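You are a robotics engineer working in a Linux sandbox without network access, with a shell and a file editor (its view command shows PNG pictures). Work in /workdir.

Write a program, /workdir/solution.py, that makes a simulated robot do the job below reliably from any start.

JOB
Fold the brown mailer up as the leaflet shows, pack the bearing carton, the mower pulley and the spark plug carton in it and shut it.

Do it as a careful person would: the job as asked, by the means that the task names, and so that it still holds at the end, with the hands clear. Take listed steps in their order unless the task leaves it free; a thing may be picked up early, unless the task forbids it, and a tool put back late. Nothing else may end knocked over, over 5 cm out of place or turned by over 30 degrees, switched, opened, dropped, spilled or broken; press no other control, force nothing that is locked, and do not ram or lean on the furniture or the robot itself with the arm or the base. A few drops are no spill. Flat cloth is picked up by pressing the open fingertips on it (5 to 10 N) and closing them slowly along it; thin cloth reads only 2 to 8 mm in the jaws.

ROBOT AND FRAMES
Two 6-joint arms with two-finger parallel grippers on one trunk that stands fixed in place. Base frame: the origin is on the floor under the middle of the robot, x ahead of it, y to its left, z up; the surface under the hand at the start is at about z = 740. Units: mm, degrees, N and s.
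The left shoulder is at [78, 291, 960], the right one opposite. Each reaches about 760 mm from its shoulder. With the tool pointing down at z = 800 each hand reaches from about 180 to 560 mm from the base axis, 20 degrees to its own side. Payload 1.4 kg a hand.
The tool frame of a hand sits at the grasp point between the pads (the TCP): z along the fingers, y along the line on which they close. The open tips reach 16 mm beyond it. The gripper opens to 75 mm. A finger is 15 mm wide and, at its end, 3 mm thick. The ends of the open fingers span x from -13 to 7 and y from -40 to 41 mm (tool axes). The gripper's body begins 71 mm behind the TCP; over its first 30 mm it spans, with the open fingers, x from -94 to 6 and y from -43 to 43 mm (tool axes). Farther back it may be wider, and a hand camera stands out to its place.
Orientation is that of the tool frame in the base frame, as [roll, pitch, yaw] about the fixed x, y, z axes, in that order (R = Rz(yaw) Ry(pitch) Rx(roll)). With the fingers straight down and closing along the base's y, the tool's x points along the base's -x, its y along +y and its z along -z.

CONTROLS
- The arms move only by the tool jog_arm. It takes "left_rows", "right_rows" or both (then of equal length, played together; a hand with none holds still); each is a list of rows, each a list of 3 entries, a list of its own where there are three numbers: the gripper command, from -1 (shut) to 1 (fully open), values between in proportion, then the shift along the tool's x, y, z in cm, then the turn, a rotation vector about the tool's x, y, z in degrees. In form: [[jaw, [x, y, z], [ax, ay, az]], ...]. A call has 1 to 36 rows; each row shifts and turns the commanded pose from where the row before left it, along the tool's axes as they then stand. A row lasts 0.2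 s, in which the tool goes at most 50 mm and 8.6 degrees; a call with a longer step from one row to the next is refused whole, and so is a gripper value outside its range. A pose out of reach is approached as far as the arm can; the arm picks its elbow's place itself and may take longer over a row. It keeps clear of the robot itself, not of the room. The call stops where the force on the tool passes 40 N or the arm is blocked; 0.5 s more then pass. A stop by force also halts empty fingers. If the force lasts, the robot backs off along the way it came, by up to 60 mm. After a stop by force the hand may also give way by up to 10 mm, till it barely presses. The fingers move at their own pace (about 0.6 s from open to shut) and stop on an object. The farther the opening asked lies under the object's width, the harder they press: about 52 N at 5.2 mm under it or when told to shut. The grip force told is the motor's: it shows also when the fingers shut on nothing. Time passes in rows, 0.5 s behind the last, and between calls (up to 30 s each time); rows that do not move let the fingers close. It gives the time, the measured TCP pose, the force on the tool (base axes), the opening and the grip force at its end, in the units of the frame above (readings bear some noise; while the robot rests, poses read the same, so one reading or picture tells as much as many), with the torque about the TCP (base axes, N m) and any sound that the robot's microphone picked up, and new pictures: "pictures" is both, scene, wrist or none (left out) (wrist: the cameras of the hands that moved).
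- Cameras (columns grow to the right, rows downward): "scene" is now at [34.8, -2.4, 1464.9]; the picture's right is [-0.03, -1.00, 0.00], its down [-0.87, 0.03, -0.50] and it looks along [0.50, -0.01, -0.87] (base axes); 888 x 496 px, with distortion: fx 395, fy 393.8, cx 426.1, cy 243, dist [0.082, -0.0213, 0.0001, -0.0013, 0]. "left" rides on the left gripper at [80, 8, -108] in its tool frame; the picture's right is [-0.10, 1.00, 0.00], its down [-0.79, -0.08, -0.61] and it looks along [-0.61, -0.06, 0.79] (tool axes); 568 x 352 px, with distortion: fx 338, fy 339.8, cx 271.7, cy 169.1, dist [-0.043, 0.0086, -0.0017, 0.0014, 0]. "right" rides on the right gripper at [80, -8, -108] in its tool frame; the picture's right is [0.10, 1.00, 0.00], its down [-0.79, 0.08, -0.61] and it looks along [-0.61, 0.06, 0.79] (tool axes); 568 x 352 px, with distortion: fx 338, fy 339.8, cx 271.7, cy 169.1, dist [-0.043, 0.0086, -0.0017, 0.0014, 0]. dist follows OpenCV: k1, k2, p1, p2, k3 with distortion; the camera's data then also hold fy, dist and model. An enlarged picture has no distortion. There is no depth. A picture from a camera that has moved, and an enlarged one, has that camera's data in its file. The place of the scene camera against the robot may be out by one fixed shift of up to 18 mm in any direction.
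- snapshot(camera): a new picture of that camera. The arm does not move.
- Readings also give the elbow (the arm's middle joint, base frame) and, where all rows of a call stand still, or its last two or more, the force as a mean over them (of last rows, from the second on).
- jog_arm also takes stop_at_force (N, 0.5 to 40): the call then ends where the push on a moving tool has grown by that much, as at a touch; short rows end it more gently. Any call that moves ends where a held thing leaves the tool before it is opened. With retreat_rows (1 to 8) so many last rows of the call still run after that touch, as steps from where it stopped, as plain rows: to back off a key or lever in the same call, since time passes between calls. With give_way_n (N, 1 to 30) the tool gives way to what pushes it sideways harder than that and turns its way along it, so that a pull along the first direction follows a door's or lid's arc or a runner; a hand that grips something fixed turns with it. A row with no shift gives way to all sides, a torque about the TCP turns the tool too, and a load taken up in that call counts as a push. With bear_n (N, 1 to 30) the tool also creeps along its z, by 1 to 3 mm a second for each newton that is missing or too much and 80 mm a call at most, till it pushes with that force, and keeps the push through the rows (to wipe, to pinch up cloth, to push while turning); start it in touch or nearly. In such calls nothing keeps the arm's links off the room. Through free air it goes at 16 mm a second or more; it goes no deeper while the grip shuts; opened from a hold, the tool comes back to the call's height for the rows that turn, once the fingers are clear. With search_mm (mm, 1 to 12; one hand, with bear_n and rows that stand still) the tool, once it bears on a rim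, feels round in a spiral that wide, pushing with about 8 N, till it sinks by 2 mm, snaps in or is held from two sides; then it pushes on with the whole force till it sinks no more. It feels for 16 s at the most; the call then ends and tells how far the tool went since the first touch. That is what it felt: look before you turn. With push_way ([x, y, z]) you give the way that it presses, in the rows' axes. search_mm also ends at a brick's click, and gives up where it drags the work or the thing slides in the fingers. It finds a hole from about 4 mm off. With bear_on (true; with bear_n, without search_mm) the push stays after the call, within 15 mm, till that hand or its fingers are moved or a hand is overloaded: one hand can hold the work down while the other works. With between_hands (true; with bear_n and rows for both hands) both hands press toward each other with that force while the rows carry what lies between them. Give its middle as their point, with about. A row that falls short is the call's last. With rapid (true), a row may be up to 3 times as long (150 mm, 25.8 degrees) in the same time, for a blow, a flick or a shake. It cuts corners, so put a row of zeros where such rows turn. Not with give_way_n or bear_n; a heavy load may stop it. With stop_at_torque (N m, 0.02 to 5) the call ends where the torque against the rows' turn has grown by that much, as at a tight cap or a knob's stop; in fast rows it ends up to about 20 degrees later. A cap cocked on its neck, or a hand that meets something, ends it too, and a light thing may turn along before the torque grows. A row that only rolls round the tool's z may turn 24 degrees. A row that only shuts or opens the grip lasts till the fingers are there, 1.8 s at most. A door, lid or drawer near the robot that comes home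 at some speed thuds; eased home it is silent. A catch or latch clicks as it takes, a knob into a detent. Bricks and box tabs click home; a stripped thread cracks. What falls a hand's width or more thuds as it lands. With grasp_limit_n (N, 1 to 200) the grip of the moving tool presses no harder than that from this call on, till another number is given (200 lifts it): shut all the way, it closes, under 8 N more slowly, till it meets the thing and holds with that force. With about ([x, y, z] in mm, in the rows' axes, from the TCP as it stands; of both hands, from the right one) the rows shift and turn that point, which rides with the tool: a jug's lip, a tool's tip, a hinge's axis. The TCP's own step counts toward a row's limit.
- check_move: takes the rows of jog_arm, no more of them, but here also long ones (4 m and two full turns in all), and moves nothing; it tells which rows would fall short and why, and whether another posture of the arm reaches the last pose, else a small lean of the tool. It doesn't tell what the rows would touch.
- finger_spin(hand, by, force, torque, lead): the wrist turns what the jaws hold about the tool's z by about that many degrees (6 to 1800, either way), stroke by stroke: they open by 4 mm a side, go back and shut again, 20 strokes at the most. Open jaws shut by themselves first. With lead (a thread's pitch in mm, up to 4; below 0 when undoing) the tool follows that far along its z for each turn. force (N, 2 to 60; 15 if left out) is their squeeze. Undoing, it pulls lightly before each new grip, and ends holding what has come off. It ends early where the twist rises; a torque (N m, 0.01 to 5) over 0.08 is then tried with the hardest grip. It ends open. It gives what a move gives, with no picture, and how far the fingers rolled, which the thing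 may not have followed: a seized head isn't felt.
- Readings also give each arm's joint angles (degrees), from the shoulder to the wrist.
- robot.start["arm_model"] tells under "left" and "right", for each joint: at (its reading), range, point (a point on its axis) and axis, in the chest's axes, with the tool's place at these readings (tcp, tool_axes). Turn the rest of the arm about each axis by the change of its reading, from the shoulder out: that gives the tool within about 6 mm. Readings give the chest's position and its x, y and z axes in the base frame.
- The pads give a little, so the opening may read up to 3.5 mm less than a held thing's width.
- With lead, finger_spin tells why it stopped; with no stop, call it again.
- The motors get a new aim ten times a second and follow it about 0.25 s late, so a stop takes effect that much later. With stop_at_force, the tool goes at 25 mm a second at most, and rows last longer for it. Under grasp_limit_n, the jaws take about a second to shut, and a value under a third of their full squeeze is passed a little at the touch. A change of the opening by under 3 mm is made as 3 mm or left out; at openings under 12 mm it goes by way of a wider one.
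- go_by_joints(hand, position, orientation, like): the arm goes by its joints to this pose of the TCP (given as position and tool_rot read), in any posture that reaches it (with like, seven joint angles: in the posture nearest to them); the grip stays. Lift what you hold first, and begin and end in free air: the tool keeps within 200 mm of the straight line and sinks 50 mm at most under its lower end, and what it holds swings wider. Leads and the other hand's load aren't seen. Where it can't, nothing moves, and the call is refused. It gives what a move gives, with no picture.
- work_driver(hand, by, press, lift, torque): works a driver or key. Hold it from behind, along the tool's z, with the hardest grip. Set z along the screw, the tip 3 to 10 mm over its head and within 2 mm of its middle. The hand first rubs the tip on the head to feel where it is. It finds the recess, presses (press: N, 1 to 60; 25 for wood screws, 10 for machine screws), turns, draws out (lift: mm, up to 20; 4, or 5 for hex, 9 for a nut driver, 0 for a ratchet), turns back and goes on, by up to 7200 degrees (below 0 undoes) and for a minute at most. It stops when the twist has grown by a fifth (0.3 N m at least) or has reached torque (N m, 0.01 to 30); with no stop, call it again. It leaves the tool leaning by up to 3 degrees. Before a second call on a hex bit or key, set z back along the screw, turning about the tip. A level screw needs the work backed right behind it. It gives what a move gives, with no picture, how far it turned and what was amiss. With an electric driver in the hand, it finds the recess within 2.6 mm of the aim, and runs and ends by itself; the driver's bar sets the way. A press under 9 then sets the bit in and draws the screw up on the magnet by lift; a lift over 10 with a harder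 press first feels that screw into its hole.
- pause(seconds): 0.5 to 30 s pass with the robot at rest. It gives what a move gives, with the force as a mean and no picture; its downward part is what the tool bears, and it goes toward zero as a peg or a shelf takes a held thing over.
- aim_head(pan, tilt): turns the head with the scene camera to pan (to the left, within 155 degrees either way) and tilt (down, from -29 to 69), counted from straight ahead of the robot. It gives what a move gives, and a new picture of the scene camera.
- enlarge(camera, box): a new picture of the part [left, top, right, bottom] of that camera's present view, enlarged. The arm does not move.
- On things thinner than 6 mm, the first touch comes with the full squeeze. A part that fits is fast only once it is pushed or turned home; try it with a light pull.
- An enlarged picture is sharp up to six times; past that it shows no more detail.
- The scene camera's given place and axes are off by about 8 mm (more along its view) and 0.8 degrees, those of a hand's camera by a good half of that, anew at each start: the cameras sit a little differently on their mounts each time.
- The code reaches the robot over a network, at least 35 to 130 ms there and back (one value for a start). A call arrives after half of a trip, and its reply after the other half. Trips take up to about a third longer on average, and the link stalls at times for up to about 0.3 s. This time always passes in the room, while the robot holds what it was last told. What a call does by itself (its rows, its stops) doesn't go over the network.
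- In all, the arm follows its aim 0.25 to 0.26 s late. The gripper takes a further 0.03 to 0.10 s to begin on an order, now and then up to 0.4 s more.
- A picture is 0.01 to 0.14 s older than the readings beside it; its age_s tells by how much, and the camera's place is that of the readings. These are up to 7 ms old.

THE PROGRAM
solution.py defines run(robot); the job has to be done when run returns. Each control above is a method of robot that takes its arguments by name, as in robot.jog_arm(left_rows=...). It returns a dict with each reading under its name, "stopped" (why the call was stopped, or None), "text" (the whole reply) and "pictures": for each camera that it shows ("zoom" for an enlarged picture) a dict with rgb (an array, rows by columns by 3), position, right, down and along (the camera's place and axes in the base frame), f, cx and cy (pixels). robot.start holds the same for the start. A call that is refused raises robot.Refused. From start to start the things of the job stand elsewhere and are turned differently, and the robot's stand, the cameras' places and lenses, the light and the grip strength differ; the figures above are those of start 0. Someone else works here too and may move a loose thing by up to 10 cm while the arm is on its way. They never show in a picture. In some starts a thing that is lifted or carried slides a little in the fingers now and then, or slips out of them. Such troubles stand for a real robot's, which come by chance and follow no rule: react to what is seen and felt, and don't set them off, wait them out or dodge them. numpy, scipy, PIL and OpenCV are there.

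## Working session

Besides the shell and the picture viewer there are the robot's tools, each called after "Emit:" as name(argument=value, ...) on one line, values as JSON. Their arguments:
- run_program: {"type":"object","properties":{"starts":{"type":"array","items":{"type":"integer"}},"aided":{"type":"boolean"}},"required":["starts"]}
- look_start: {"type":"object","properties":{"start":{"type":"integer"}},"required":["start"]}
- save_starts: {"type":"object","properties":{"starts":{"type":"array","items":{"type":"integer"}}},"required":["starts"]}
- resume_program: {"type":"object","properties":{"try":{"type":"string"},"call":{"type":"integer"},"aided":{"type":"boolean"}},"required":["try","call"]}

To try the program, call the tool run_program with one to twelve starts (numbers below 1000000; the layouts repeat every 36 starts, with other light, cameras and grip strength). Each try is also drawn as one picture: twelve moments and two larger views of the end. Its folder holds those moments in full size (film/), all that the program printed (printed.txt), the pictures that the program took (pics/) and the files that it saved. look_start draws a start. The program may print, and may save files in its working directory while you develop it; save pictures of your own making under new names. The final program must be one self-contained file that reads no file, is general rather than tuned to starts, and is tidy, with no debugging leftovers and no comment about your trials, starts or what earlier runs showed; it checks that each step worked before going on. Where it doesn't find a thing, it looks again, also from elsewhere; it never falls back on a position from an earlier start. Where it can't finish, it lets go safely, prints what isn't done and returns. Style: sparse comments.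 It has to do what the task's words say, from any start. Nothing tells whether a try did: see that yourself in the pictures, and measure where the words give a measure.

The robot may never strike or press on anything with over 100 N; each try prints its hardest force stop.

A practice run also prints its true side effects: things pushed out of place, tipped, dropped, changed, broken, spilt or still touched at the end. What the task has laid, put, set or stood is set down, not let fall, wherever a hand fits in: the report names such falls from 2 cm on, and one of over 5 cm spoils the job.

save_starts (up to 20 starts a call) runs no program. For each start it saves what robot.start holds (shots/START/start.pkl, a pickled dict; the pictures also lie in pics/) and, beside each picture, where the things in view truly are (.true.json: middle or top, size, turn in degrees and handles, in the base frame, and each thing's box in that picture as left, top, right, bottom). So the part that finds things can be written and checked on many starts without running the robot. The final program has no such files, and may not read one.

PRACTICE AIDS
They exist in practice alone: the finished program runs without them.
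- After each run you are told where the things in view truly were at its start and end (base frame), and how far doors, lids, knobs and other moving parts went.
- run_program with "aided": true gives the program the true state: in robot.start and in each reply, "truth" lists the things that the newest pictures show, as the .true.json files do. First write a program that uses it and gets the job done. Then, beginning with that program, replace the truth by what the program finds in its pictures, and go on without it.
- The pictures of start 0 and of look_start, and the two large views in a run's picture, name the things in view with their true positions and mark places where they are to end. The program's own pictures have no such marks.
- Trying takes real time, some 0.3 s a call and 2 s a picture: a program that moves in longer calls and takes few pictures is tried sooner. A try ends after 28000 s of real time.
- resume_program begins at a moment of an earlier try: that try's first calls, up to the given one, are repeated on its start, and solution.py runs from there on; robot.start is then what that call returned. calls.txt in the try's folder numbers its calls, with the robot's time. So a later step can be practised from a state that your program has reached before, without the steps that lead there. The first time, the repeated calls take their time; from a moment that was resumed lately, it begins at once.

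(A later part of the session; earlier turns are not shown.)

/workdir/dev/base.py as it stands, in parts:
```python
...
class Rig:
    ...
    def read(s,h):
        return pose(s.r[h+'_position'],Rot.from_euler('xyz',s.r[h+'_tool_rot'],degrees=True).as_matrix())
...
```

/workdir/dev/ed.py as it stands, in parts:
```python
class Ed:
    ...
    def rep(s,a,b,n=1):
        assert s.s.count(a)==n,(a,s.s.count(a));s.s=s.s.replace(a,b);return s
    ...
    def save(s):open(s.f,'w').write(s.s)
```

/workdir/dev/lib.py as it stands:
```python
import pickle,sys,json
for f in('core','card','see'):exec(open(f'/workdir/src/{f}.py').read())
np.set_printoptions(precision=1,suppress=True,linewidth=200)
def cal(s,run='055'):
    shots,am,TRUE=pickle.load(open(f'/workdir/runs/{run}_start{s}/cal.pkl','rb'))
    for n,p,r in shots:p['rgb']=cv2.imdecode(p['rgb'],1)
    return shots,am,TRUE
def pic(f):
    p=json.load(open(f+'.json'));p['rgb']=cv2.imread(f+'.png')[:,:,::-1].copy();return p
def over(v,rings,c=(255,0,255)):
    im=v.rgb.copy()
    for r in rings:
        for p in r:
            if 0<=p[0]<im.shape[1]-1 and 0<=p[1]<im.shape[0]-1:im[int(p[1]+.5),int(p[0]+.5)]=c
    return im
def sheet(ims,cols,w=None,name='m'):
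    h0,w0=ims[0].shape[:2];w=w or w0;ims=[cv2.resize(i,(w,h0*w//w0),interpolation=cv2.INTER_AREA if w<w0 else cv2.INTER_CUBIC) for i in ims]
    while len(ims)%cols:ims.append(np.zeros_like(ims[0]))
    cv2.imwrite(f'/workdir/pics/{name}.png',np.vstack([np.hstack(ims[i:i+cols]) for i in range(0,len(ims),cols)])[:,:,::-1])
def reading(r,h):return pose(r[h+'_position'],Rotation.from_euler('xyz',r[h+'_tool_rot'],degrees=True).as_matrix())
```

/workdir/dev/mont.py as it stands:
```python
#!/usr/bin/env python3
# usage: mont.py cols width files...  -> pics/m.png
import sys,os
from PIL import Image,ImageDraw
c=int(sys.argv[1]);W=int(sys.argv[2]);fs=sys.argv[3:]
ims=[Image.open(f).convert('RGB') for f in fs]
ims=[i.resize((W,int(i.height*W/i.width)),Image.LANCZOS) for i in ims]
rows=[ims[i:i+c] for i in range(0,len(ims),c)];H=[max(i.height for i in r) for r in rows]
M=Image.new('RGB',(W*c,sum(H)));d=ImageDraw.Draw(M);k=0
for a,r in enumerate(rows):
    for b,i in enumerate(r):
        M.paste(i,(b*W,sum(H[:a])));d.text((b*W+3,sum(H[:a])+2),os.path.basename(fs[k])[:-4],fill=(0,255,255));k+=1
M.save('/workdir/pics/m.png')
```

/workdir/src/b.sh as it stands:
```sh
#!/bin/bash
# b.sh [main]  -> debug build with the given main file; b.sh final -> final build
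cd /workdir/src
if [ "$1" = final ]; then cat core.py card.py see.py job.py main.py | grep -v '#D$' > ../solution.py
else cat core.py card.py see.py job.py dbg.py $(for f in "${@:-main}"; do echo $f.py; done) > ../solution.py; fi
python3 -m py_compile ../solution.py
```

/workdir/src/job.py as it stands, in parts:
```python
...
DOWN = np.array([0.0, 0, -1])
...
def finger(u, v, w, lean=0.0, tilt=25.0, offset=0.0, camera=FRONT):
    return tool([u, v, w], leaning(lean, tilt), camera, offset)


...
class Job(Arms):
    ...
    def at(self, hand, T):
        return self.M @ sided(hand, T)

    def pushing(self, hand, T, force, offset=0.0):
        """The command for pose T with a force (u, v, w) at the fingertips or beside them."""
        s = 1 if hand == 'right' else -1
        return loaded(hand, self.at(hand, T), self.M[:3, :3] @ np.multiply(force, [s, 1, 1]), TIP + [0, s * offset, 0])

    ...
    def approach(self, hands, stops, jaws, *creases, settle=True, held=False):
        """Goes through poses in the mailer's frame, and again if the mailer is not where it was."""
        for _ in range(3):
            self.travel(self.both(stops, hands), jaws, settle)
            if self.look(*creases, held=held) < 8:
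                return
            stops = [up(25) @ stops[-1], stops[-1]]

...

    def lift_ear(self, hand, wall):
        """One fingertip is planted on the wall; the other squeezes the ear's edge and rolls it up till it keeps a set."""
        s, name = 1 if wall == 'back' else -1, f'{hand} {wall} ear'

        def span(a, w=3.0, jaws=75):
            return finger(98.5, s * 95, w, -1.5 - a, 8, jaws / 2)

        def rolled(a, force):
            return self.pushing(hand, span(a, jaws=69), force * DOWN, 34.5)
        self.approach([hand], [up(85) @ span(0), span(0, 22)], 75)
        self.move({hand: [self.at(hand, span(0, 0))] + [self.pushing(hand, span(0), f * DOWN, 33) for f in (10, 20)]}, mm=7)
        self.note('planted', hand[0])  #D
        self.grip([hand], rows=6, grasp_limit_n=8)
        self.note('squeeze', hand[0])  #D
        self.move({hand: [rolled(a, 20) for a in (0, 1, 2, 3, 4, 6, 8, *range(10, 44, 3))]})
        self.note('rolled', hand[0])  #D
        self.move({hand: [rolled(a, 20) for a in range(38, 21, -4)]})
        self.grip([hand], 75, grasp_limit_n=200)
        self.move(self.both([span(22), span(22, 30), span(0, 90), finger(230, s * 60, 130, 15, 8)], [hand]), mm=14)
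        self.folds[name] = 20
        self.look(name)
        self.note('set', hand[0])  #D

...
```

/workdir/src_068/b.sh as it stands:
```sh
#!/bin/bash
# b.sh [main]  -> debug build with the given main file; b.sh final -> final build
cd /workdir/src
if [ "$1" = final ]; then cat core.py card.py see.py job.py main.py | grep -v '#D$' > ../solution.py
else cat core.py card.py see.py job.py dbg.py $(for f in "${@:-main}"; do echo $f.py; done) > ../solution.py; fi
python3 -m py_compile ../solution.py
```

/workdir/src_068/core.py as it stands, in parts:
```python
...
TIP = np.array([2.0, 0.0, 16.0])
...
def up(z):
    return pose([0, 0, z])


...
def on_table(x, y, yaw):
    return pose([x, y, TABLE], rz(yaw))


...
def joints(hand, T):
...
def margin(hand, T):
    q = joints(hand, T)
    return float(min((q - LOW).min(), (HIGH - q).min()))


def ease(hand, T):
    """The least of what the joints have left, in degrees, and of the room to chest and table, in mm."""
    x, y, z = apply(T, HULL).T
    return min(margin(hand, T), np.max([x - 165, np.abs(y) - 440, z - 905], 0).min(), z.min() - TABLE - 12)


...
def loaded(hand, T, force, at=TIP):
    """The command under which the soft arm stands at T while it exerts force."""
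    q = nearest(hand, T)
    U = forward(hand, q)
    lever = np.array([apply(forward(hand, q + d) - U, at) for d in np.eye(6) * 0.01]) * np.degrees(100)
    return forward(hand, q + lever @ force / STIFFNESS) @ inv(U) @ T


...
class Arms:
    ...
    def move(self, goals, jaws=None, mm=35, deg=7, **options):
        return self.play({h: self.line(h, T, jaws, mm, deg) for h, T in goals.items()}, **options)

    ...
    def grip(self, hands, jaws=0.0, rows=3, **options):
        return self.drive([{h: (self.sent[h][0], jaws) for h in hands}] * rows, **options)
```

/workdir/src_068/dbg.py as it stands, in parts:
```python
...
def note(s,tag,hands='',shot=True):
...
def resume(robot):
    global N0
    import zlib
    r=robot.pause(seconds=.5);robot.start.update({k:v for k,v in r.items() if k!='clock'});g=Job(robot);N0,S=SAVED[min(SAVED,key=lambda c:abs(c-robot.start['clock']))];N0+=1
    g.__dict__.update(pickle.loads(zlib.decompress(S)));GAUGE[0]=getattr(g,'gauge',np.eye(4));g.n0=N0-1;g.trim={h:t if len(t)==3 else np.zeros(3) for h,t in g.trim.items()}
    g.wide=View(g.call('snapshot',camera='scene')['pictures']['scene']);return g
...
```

```bash
cd /workdir; grep -n "def lift_ears" -A42 src_068/job.py; cat dev/tc.py dev/lg.py
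```

```text
274:    def lift_ears(self, s, push, depth):
275-        """Each hand leans a pad on the edge of an ear and takes it up by friction; its other fingertip keeps the wall down."""
276-        def pad(u, w, lean=10):
277-            return finger(u, s * 93, w, lean, 0, -37.5)
278-
279-        def lifting(h, a):
280-            force = [-push * cosd(a) - 1.5 * sind(a), 0, 1.5 * cosd(a) - push * sind(a)]
281-            lean = np.interp(a, [0, 15, 22, 45], [10, -10, -10, 10])
282-            return self.pushing(h, pad(105 + 62.5 * cosd(a), 62.5 * sind(a) - 1, lean), force, -37.5)
283-        self.approach(HANDS, [pad(183, 70), pad(183, 20)], 75)
284-        self.move({h: [self.at(h, pad(180, -depth)), self.pushing(h, pad(167.5, -depth), [-push, 0, 0], -37.5)]
285-                   + [lifting(h, a) for a in range(0, 21, 4)] for h in HANDS}, mm=7)
286-        self.note('buckled', 'lr')  #D
287-        self.move({h: [lifting(h, a) for a in range(25, 61, 5)] for h in HANDS}, mm=7)
288-        self.note('lifted', 'lr')  #D
289-        self.move(self.both([pad(149, 46), pad(183, 45), pad(183, 60)]), mm=10)
290-
291-    def raise_wall(self, wall):
292-        """Both hands pinch the wall's ears and fold it over as far as their wrists go."""
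293-        s, first, second, over = (1, 8, 28, 365) if wall == 'back' else (-1, 25, 40, 440)
294-        ears = [f'{h} {wall} ear' for h in HANDS]
295-
296-        def ear(angle, bend, slant, offset=0.0):
297-            return edgewise(ears[1], {wall: angle, ears[1]: bend}, 140, s * 104.5, s * slant, offset)
298-
299-        def raised(a):
300-            bend = np.interp(a, [45, 70, 90, 110, 138], [40, 22, 2, -5, -12])
301-            return up(np.interp(a, [45, 70, 105, 138], [0, 12, 12, 0])) @ ear(a, bend, second)
302-
303-        def scoop(u, w):
304-            return finger(u, s * 104, w, 40, 0, -37.5)
305-        self.lift_ears(s, 12, 4)
306-        self.folds.update(dict.fromkeys(ears, 15))
307-        self.approach(HANDS, [scoop(190, 25)], 75, *ears)
308-        self.note('set', 'lr')  #D
309-        self.move(self.both([scoop(185, 4), scoop(152, 4), ear(0, 40, first, -37.5)]), mm=8)
310-        self.play({h: [(self.at(h, ear(0, 40, first, -k / 2)), k) for k in (64, 52, 41, 30, 20, 11, 0, 0, 0, 0)]
311-                   for h in HANDS})
312-        self.note('pinch', 'lr')  #D
313-        self.move(self.both([ear(a, 40, first) for a in np.linspace(5, 42, 9)]))
314-        for h in HANDS:
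315-            self.grip([h], 11)
316-            self.move(self.both([ear(42, 40, f) for f in np.linspace(first, second, 6)], [h]))
# tc.py RUN hand call... [name=angle]: clearances of the measured hand against the true mailer
exec(open('/workdir/dev/cl.py').read())
NM={'front wall':'front','back wall':'back','lid':'lid','tuck flap':'tuck'}
for _s in HANDS:NM.update({_s+' front ear':_s+' front ear',_s+' back ear':_s+' back ear',_s+' lid wing':_s+' wing',_s+' outer wall':_s+' outer',_s+' wall top':_s+' top',_s+' inner wall':_s+' inner'})
LOG,ST=pickle.load(open(f'/workdir/runs/{sys.argv[1]}/log.pkl','rb'));off=min(ST)-1 if min(ST)>len(LOG) or max(ST)>len(LOG) else 0
off=max(ST)-len(LOG) if max(ST)>len(LOG) else 0
for n in map(int,sys.argv[3:]):
    e=LOG[n-1-off];T=e['truth'];S=pickle.loads(ST[max([k for k in ST if k<=n] or [min(ST)])][1]);m=T['brown mailer'];M=S['gauge']@on_table(*m['centre'][:2],m['yaw'])
    F={NM[k]:t['now'] for k,t in T.items() if k in NM};hs={h:(inv(M)@e['pose'][h],e['width'][h]) for h in HANDS if h[0] in sys.argv[2]}
    for h,(P,w) in hs.items():z=P[:3,2];print(n,h[0],'tip',apply(P,TIP).round(),'lean %.0f tilt %.0f'%(np.degrees(np.arctan2(-z[0],-z[2])),np.degrees(np.arcsin(z[1]))),'y',P[:3,1].round(2).tolist(),'q',joints(h,e['pose'][h]).round(),end=' ')
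    check('',M,F,6,**hs)
# lg.py RUN a b [hands]: tips per call, base frame
exec(open('/workdir/dev/lib.py').read())
LOG,ST=pickle.load(open(f'/workdir/runs/{sys.argv[1]}/log.pkl','rb'))
for i in range(int(sys.argv[2])-1,int(sys.argv[3])):
    e=LOG[i]
    if e.get('name')in('jog_arm','pause'):print(i+1,'%.1f'%e['clock'],*['%s %s q%s'%(h[0],(apply(e['pose'][h],TIP)-[0,0,740]).round(),joints(h,e['pose'][h]).round()) for h in HANDS if h[0] in(sys.argv[4:]or['lr'])[0]])
```

```bash
cd /workdir; cat dev/crop.py; ls runs/070_start3 runs/070_start3/pics | head -30; sed -n 72,84p runs/070_start3/calls.txt | cut -c1-400; python3 dev/tc.py 070_start3 l 76 78 80
```

```text
# crop.py RUN cols call... : the scene snapshots of these calls, middle part -> pics/m.png
import sys,re,glob,subprocess
from PIL import Image
run=sys.argv[1];calls=[l.split() for l in open(f'/workdir/runs/{run}/calls.txt') if l[0].isdigit()]
shots=[int(c[0]) for c in calls if c[3] in('snapshot','enlarge','aim_head')]
fs=sorted(glob.glob(f'/workdir/runs/{run}/pics/*.png'),key=lambda f:int(f.split('/')[-1].split('_')[0]))
fs=[f for f in fs if not f.split('/')[-1].startswith('000')][::-1];m=dict(zip(shots[::-1],fs));out=[]
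for n in sys.argv[3:]:
    k=max(c for c in shots if c<=int(n));im=Image.open(m[k])
    if 'scene' in m[k]:im=im.crop((270,130,590,340))
    im.save(f'/tmp/{k}.png');out.append(f'/tmp/{k}.png')
c=int(sys.argv[2]);subprocess.run(['python3','/workdir/dev/mont.py',str(c),str(min(800,1600//c))]+out)
runs/070_start3:
calls.txt
film
film.png
log.pkl
log.txt
pics
printed.txt
solution.py

runs/070_start3/pics:
000_left.json
000_left.png
000_right.json
000_right.png
000_scene.json
000_scene.png
002_scene.json
002_scene.png
003_zoom.json
003_zoom.png
005_left.json
005_left.png
006_right.json
006_right.png
008_left.json
008_left.png
009_right.json
009_right.png
012_left.json
72 84.5 s snapshot
73 86.3 s jog_arm
74 87.0 s jog_arm
75 87.0 s enlarge
76 90.5 s jog_arm
77 90.5 s snapshot
78 97.1 s jog_arm
79 97.2 s snapshot
80 101.6 s jog_arm
81 101.6 s snapshot
82 103.3 s jog_arm
83 104.8 s jog_arm
84 109.2 s jog_arm
76 l tip [-137.   95.   -2.] lean 1 tilt 8 y [-1.0, 0.01, 0.02] q [21. 47. 91. 36. 94. 21.]  L m49(q4) f+/table -1, f-/table -3
78 l tip [-121.   96.   -2.] lean 1 tilt 9 y [-1.0, 0.01, 0.02] q [22. 47. 91. 34. 94. 21.]  L m51(q4) f+/table -3, f-/table -3
80 l tip [-113.   97.   -2.] lean 42 tilt 8 y [-0.74, -0.02, 0.67] q [ 36.  80.  36.  84. 129.  41.]  L m1(q4) f+/table -2, f-/table -4
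```

```bash
cd /workdir; python3 dev/crop.py 070_start3 2 77 79 81 86; ls runs/070_start3/film
```

```text
00_0s.png
01_27s.png
02_42s.png
03_64s.png
04_84s.png
05_97s.png
06_109s.png
07_122s.png
08_140s.png
09_159s.png
10_184s.png
11_187s.png
```

View /workdir/pics/m.png

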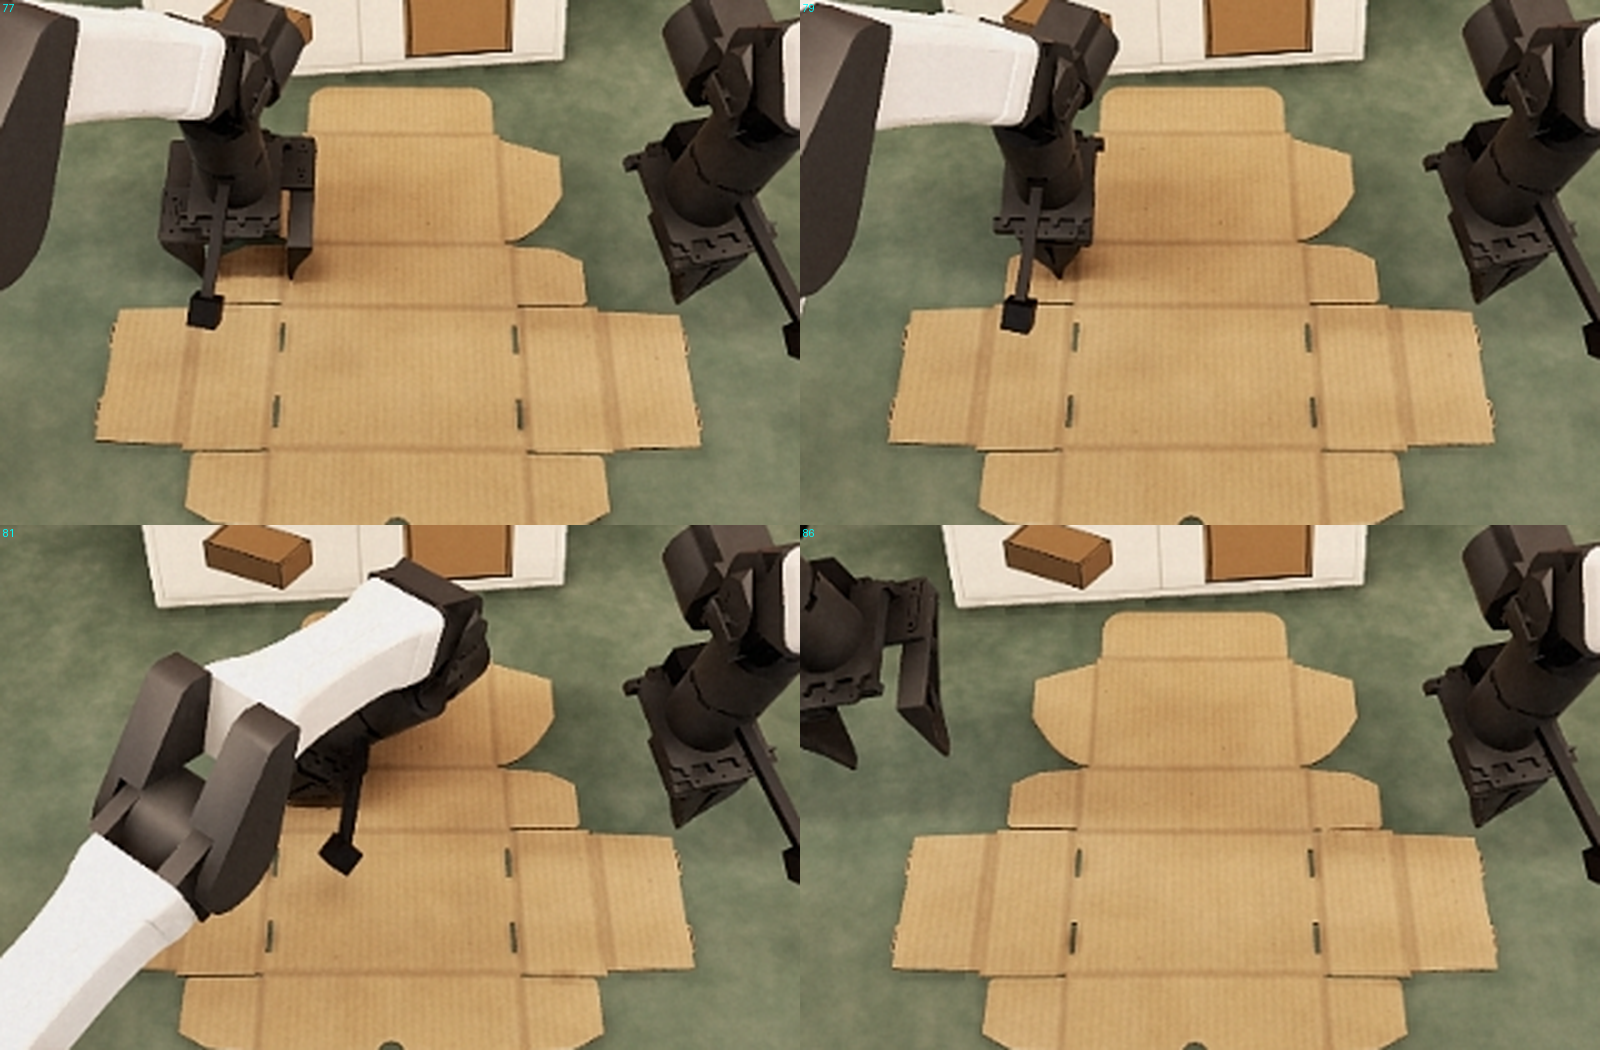

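```bash
cd /workdir; cat dev/ed.py; cat dev/st.py
python3 - <<'E'
exec(open('/workdir/dev/ed.py').read())
e=Ed('job.py')
e.rep('''    def lift_ear(self, hand, wall):''','''    def lift_ear(self, hand, wall, toe=5, squeeze=7):''')
e.rep('''        self.approach([hand], [up(85) @ span(0), span(0, 22)], 75)
        self.move({hand: [self.at(hand, span(0, 0))] + [self.pushing(hand, span(0), f * DOWN, 33) for f in (10, 20)]}, mm=7)
        self.note('planted', hand[0])  #D
        self.grip([hand], rows=6, grasp_limit_n=8)
        self.note('squeeze', hand[0])  #D
        self.move({hand: [rolled(a, 20) for a in (0, 1, 2, 3, 4, 6, 8, *range(10, 44, 3))]})
''','''        self.approach([hand], [up(85) @ span(0), span(-toe, 25)], 75)
        self.move({hand: [self.at(hand, span(-toe, 4))] + [rolled(-toe, f) for f in (10, 20)]}, mm=7)
        self.note('planted', hand[0])  #D
        self.grip([hand], rows=3, grasp_limit_n=squeeze)
        self.note('squeeze', hand[0])  #D
        self.move({hand: [rolled(a, 20) for a in range(-4, 11, 2)]})
        self.note('10', hand[0])  #D
        self.move({hand: [rolled(a, 20) for a in range(13, 44, 3)]})
''')
e.save()
E
cat > src/m1.py <<'E'
exec(open('/dev/null').read())
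_print=print
def print(*a,**k):
    with open('log.txt','a') as f:_print(*a,**k,file=f)
def run(robot):
    g=resume(robot)
    for hand,toe,sq in (('left',3,6),('right',6,8)):
        print('--',hand,toe,sq);g.lift_ear(hand,'back',toe,sq)
E
sed -i 1d src/m1.py
python3 dev/st.py 070_start3:72; src/b.sh r m1
```

```text
class Ed:
    def __init__(s,f):s.f='/workdir/src/'+f;s.s=open(s.f).read()
    def rep(s,a,b,n=1):
        assert s.s.count(a)==n,(a,s.s.count(a));s.s=s.s.replace(a,b);return s
    def cut(s,a,b,new):
        assert s.s.count(a)==1,(a,s.s.count(a));i=s.s.index(a);j=s.s.index(b,i+1) if b else len(s.s);s.s=s.s[:i]+new+s.s[j:];return s
    def save(s):open(s.f,'w').write(s.s)
# st.py RUN:CALL ... -> src/r.py (states for resumes, told apart by the clock)
import pickle,sys,zlib
S={}
for a in sys.argv[1:]:
    r,n=a.split(':');LOG,ST=pickle.load(open(f'/workdir/runs/{r}/log.pkl','rb'));n=int(n)
    S[ST[n][0] if isinstance(ST[n],tuple) else LOG[n-1]['clock']]=(n,zlib.compress(ST[n][1] if isinstance(ST[n],tuple) else ST[n]))
open('/workdir/src/r.py','w').write(f'SAVED={S!r}\n')
```

Emit:
resume_program(try="070_start3", call=72, aided=true)

```text
start 3: the program ran to its end; ended at 136 s after 34 calls; force stops 0; side effects: none; picture: runs/071_start3/film.png
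truly, at the start (base frame, mm): brown mailer middle [335.0, 138.0, 741.0], turned -98.0 degrees; bearing carton middle [560.0, 487.0, 748.0], turned 74.0 degrees; brown mailer inside top [339.0, 138.0, 743.0], turned -98.0 degrees; mower pulley middle [289.0, -176.0, 748.0], turned 104.0 degrees; spark plug carton middle [519.0, 373.0, 749.0], turned 127.0 degrees; brown mailer left front ear middle [257.0, 286.0, 741.0], turned to -0.0 degrees (shut 90.0, open 0.0); brown mailer right outer wall middle [315.0, -2.0, 741.0], turned to 0.0 degrees (shut 90.0, open 0.0); brown mailer right front ear middle [219.0, 18.0, 741.0], turned to -0.0 degrees (shut 90.0, open 0.0); brown mailer right wall top middle [310.0, -39.0, 741.0], turned to 0.0 degrees (shut 90.0, open 0.0); brown mailer right inner wall middle [305.0, -75.0, 741.0], turned to 0.0 degrees (shut 90.0, open 0.0); brown mailer left outer wall middle [355.0, 279.0, 741.0], turned to 0.0 degrees (shut 90.0, open 0.0); brown mailer left wall top middle [360.0, 315.0, 741.0], turned to 0.0 degrees (shut 90.0, open 0.0); brown mailer left inner wall middle [366.0, 351.0, 741.0], turned to 0.0 degrees (shut 90.0, open 0.0); brown mailer right back ear middle [414.0, -9.0, 741.0], turned to 0.0 degrees (shut 90.0, open 0.0); brown mailer front wall middle [237.0, 152.0, 741.0], turned to 0.0 degrees (shut 90.0, open 0.0); brown mailer left back ear middle [452.0, 258.0, 741.0], turned to 0.0 degrees (shut 90.0, open 0.0)
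truly, at the end (base frame, mm): brown mailer middle [363.0, 10.0, 742.0], turned -90.0 degrees; bearing carton middle [560.0, 487.0, 748.0], turned 74.0 degrees; brown mailer inside top [367.0, 10.0, 743.0], turned -90.0 degrees; mower pulley middle [300.0, -472.0, 748.0], turned 38.0 degrees; spark plug carton middle [429.0, 468.0, 749.0], turned 142.0 degrees; brown mailer right inner wall middle [364.0, -205.0, 742.0], turned to 0.0 degrees (shut 90.0, open 0.0); brown mailer left inner wall middle [363.0, 225.0, 742.0], turned to 0.0 degrees (shut 90.0, open 0.0); brown mailer right wall top middle [364.0, -169.0, 742.0], turned to -0.0 degrees (shut 90.0, open 0.0); brown mailer left wall top middle [363.0, 189.0, 742.0], turned to -0.0 degrees (shut 90.0, open 0.0); brown mailer left back ear middle [462.0, 145.0, 747.0], turned to 11.0 degrees (shut 90.0, open 0.0); brown mailer right outer wall middle [364.0, -132.0, 742.0], turned to 0.0 degrees (shut 90.0, open 0.0); brown mailer left outer wall middle [363.0, 152.0, 742.0], turned to 0.0 degrees (shut 90.0, open 0.0); brown mailer right back ear middle [462.0, -124.0, 748.0], turned to 12.3 degrees (shut 90.0, open 0.0); brown mailer right front ear middle [265.0, -125.0, 742.0], turned to 0.0 degrees (shut 90.0, open 0.0); brown mailer left lid wing middle [563.0, 133.0, 742.0], turned to 0.1 degrees (shut 90.0, open 0.0); brown mailer left front ear middle [264.0, 145.0, 742.0], turned to 0.0 degrees (shut 90.0, open 0.0)
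truly, parts that move: brown mailer left front ear turns from 90 (shut) to 0 (open) degrees: -0 at the start, -0 to -0 on the way, 0 at the end; brown mailer right outer wall turns from 90 (shut) to 0 (open) degrees: 0 at the start, 0 to 0.1 on the way, 0 at the end; brown mailer right front ear turns from 90 (shut) to 0 (open) degrees: -0 at the start, -0 to -0 on the way, 0 at the end; brown mailer right wall top turns from 90 (shut) to 0 (open) degrees: 0 at the start, 0 to 0 on the way, -0 at the end; brown mailer right inner wall turns from 90 (shut) to 0 (open) degrees: 0 at the start, 0 to 0 on the way, 0 at the end; brown mailer left outer wall turns from 90 (shut) to 0 (open) degrees: 0 at the start, 0 to 0.1 on the way, 0 at the end; brown mailer left wall top turns from 90 (shut) to 0 (open) degrees: 0 at the start, 0 to 0 on the way, -0 at the end; brown mailer left inner wall turns from 90 (shut) to 0 (open) degrees: 0 at the start, 0 to 0.1 on the way, 0 at the end
```

```bash
cd /workdir; cat $(ls -d runs/* | tail -1)/log.txt
```

```text
-- left 3 6
  saw 347,12,-90 e0,0,0 0.99
planted #79 91s (0,0,1,0/0) L[-138,92,-3 e27,37,41 w75]
squeeze #81 97s (-1,1,1,0/0) L[-135,91,-3 e30,37,41 w67]
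10 #83 100s (-1,1,1,0/0) L[-133,92,4 e15,28,42 w64] lbe=13
rolled #85 103s (1,2,1,-2/0) L[-119,100,18 e-20,14,69 w58] lbe=44
  saw 349,11,-92 e0,0,0 0.99 lbe=12/11
set #90 110s (0,0,1,0/0) L[-234,52,125 e-2,0,-5 w75] lbe=11
-- right 6 8
  saw 349,11,-92 e0,0,0 0.98
planted #95 117s (0,0,1,0/0) R[138,93,-2 e-35,41,46 w75]
squeeze #97 123s (3,0,1,0/0) R[141,93,-2 e-33,41,46 w63]
10 #99 125s (3,0,1,0/0) R[137,93,5 e-15,28,45 w62] rbe=14
rolled #101 128s (0,5,1,4/0) R[116,112,19 e14,29,69 w58] rbe=42
  saw 354,13,-90 e0,0,0 0.99 rbe=13/12
set #106 136s (0,0,1,0/0) R[233,47,126 e0,0,-4 w75] rbe=12
```

```bash
cd /workdir; cat dev/lib.py | head -20; cat > /tmp/a.py <<'E'
exec(open('/workdir/dev/lib.py').read())
for wall,s,cxs in (('back',1,(290,360)),('front',-1,(445,465))):
  for cx in cxs:
    for tilt in (8,18,28):
        o=[]
        for a in (-4,25,48):
            T=on_table(cx,15,-90)@finger(98.5,s*95,3,-1.5-a,tilt,34.5)
            C=loaded('right',T,20*DOWN,TIP+[0,34.5,0])
            o.append('%s e%.0f/%.0f'%(joints('right',C).round()[3:],ease('right',T),margin('right',C)))
        print(wall,cx,tilt,*o)
E
python3 /tmp/a.py
```

```text
import pickle,sys,json
for f in('core','card','see'):exec(open(f'/workdir/src/{f}.py').read())
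np.set_printoptions(precision=1,suppress=True,linewidth=200)
def cal(s,run='055'):
    shots,am,TRUE=pickle.load(open(f'/workdir/runs/{run}_start{s}/cal.pkl','rb'))
    for n,p,r in shots:p['rgb']=cv2.imdecode(p['rgb'],1)
    return shots,am,TRUE
def pic(f):
    p=json.load(open(f+'.json'));p['rgb']=cv2.imread(f+'.png')[:,:,::-1].copy();return p
def over(v,rings,c=(255,0,255)):
    im=v.rgb.copy()
    for r in rings:
        for p in r:
            if 0<=p[0]<im.shape[1]-1 and 0<=p[1]<im.shape[0]-1:im[int(p[1]+.5),int(p[0]+.5)]=c
    return im
def sheet(ims,cols,w=None,name='m'):
    h0,w0=ims[0].shape[:2];w=w or w0;ims=[cv2.resize(i,(w,h0*w//w0),interpolation=cv2.INTER_AREA if w<w0 else cv2.INTER_CUBIC) for i in ims]
    while len(ims)%cols:ims.append(np.zeros_like(ims[0]))
    cv2.imwrite(f'/workdir/pics/{name}.png',np.vstack([np.hstack(ims[i:i+cols]) for i in range(0,len(ims),cols)])[:,:,::-1])
def reading(r,h):return pose(r[h+'_position'],Rotation.from_euler('xyz',r[h+'_tool_rot'],degrees=True).as_matrix())Traceback (most recent call last):
  File "/tmp/a.py", line 7, in <module>
    T=on_table(cx,15,-90)@finger(98.5,s*95,3,-1.5-a,tilt,34.5)
                          ^^^^^^
NameError: name 'finger' is not defined. Did you mean: 'filter'?
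```

```bash
cd /workdir; sed -i "s/for f in('core','card','see'):/for f in('core','card','see','job'):/" dev/lib.py; python3 /tmp/a.py; cat dev/cl.py
```

```text
back 290 8 [29. 97. 26.] e58/56 [ 51. 112.  40.] e27/34 [ 82. 122.  55.] e-10/3
back 290 18 [ 19. 100.  27.] e54/51 [ 41. 116.  39.] e41/44 [ 66. 127.  54.] e6/19
back 290 28 [  8. 104.  28.] e44/40 [ 31. 120.  36.] e43/51 [ 54. 131.  50.] e21/31
back 360 8 [38. 96. 22.] e48/47 [ 62. 113.  35.] e16/23 [ 96. 123.  47.] e-20/-11
back 360 18 [27. 99. 23.] e64/58 [ 48. 116.  32.] e35/37 [ 84. 128.  45.] e-13/-3
back 360 28 [ 15. 102.  23.] e48/57 [ 35. 119.  28.] e44/50 [ 59. 131.  39.] e19/26
front 445 8 [25. 97. 29.] e57/54 [ 47. 112.  44.] e31/38 [ 73. 121.  59.] e-4/12
front 445 18 [ 16. 101.  30.] e45/43 [ 39. 116.  43.] e42/46 [ 63. 126.  58.] e8/22
front 445 28 [  6. 105.  31.] e28/33 [ 30. 120.  41.] e28/51 [ 53. 130.  55.] e20/32
front 465 8 [27. 97. 27.] e60/58 [ 49. 112.  42.] e29/36 [ 78. 122.  57.] e-7/7
front 465 18 [ 18. 100.  28.] e51/48 [ 40. 116.  40.] e41/45 [ 65. 126.  56.] e7/20
front 465 28 [  7. 104.  29.] e41/37 [ 30. 120.  38.] e43/51 [ 54. 130.  52.] e21/31
exec(open('/workdir/dev/lib.py').read())
from scipy.spatial import cKDTree
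def boxpts(x0,x1,y0,y1,z0,z1,st=7):
    g=[np.linspace(a,b,max(2,int(abs(b-a)/st)+2)) for a,b in((x0,x1),(y0,y1),(z0,z1))]
    return np.stack(np.meshgrid(*g),-1).reshape(-1,3)
def ball(c,r):
    k=np.arange(70)+.5;z=1-2*k/70;a=k*2.39996;s=np.sqrt(1-z*z);return c+r*np.c_[s*np.cos(a),s*np.sin(a),z]
def links(h,q):
    s=1 if h=='left' else -1;R=rz(-s*q[0]);p=np.array([60,300*s,960.0])+R@[20,0,0];P=[p]
    for turn,link in((q[1],[0,0,264]),(q[2]-90,[245,0,60]),(q[3],[74,0,0])):R=R@ry(turn);p=p+R@link;P.append(p)
    return P
def hand(h,T,k):
    w=k/2;o={}
    for s,n in((1,'f+'),(-1,'f-')):
        P=[]
        for d in list(range(0,30,3))+list(range(30,88,6)):
            x0=np.interp(d,[0,30,70,87],[-1,-31,-70,-94]);t=np.interp(d,[0,30,70,87],[3,9,27,20])
            P+=[[x,s*(w+y),16-d] for x in np.linspace(x0,7,int((7-x0)/5)+2) for y in (0,t*np.interp(x,[x0,x0+.5*(7-x0),7],[.5,1,1]))]
        o[n]=np.array(P)
    o['body']=boxpts(-94,6,-45,45,-101,-68,10)
    o['motor']=np.array([[-44+30*cosd(a),30*sind(a),z] for a in range(0,360,30) for z in range(-170,-100,10)])
    sg=1 if h=='left' else -1
    o['cam']=np.vstack([boxpts(72,100,sg*8-13,sg*8+13,-134,-102),boxpts(0,80,-9,9,-115,-97)])
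    o={k:apply(T,v) for k,v in o.items()};P=links(h,joints(h,T))
    o['wrist']=np.vstack([ball(P[3],48),ball(P[2],48)]);o['arm']=np.vstack([ball(p,38) for p in np.linspace(P[2],P[1],6)[1:]])
    return o
def polydist(poly,Q):
    A=np.array(poly,float);B=np.roll(A,-1,0);E=B-A;d=Q[:,None,:2]-A
    t=np.clip((d*E).sum(2)/(E*E).sum(1),0,1);e=np.linalg.norm(d-t[...,None]*E,axis=2).min(1)
    y=Q[:,1:2];cr=((A[:,1]>y)!=(B[:,1]>y))&(Q[:,:1]<A[:,0]+(y-A[:,1])*E[:,0]/np.where(E[:,1]==0,1e-9,E[:,1]))
    e=np.where(cr.sum(1)%2==1,0,e)
    return np.hypot(e,Q[:,2]-1.5)-1.5
def short(n):return ''.join(w[0] for w in n.split()) if ' ' in n else n
def check(tag,M,ang,lim=10,skip=(),**hs):
    out=[];H={}
    for h,(T,j) in hs.items():
        T=M@T;H[h]=P=hand(h,T,j);q=joints(h,T);mm=np.minimum(q-LOW,HIGH-q);s=[]
        for part,X in P.items():
            Y=apply(inv(M),X)
            if Y[:,2].min()<lim:s.append('%s/table %.0f'%(part,Y[:,2].min()))
            for n in PANELS:
                Q=place(n,ang)
                if (Q[2,2]>.999 and abs(Q[2,3])<1) or(part[0]=='f' and any(k in n for k in skip)):continue
                d=polydist(PANELS[n][3],apply(inv(Q),Y)).min()
                if d<lim:s.append('%s/%s %.0f'%(part,short(n),d))
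            c=np.linalg.norm(np.maximum(0,np.c_[X[:,0]-155,X[:,2]-895]),axis=1).min()
            if c<25 and part!='arm':s.append('%s/CHEST %.0f'%(part,c))
        out.append('%s m%.0f(q%d) %s'%(h[0].upper(),mm.min(),mm.argmin()+1,', '.join(s)))
    if len(H)==2:
        d=cKDTree(np.vstack(list(H['left'].values()))).query(np.vstack(list(H['right'].values())))[0].min()
        out.append('arms %.0f'%d)
    print(tag,' | '.join(out))
FRONT=np.array([0.0,-1,0])
def leaning(lean,tilt):return np.array([-sind(lean)*cosd(tilt),sind(tilt),-cosd(lean)*cosd(tilt)])
def finger(u,v,w,lean=0.0,tilt=25.0,offset=0.0):return tool([u,v,w],leaning(lean,tilt),FRONT,offset)
def EG(s,th,ph,f,y=0,u=139,h=38):
    w='back' if s>0 else 'front';n='right '+w+' ear'
    return place(n,{w:th,n:ph})@tool([u,s*(66.5+h),1.5],[-cosd(f),-s*sind(f),0],np.array([s*sind(f),-cosd(f),0]),y)
```

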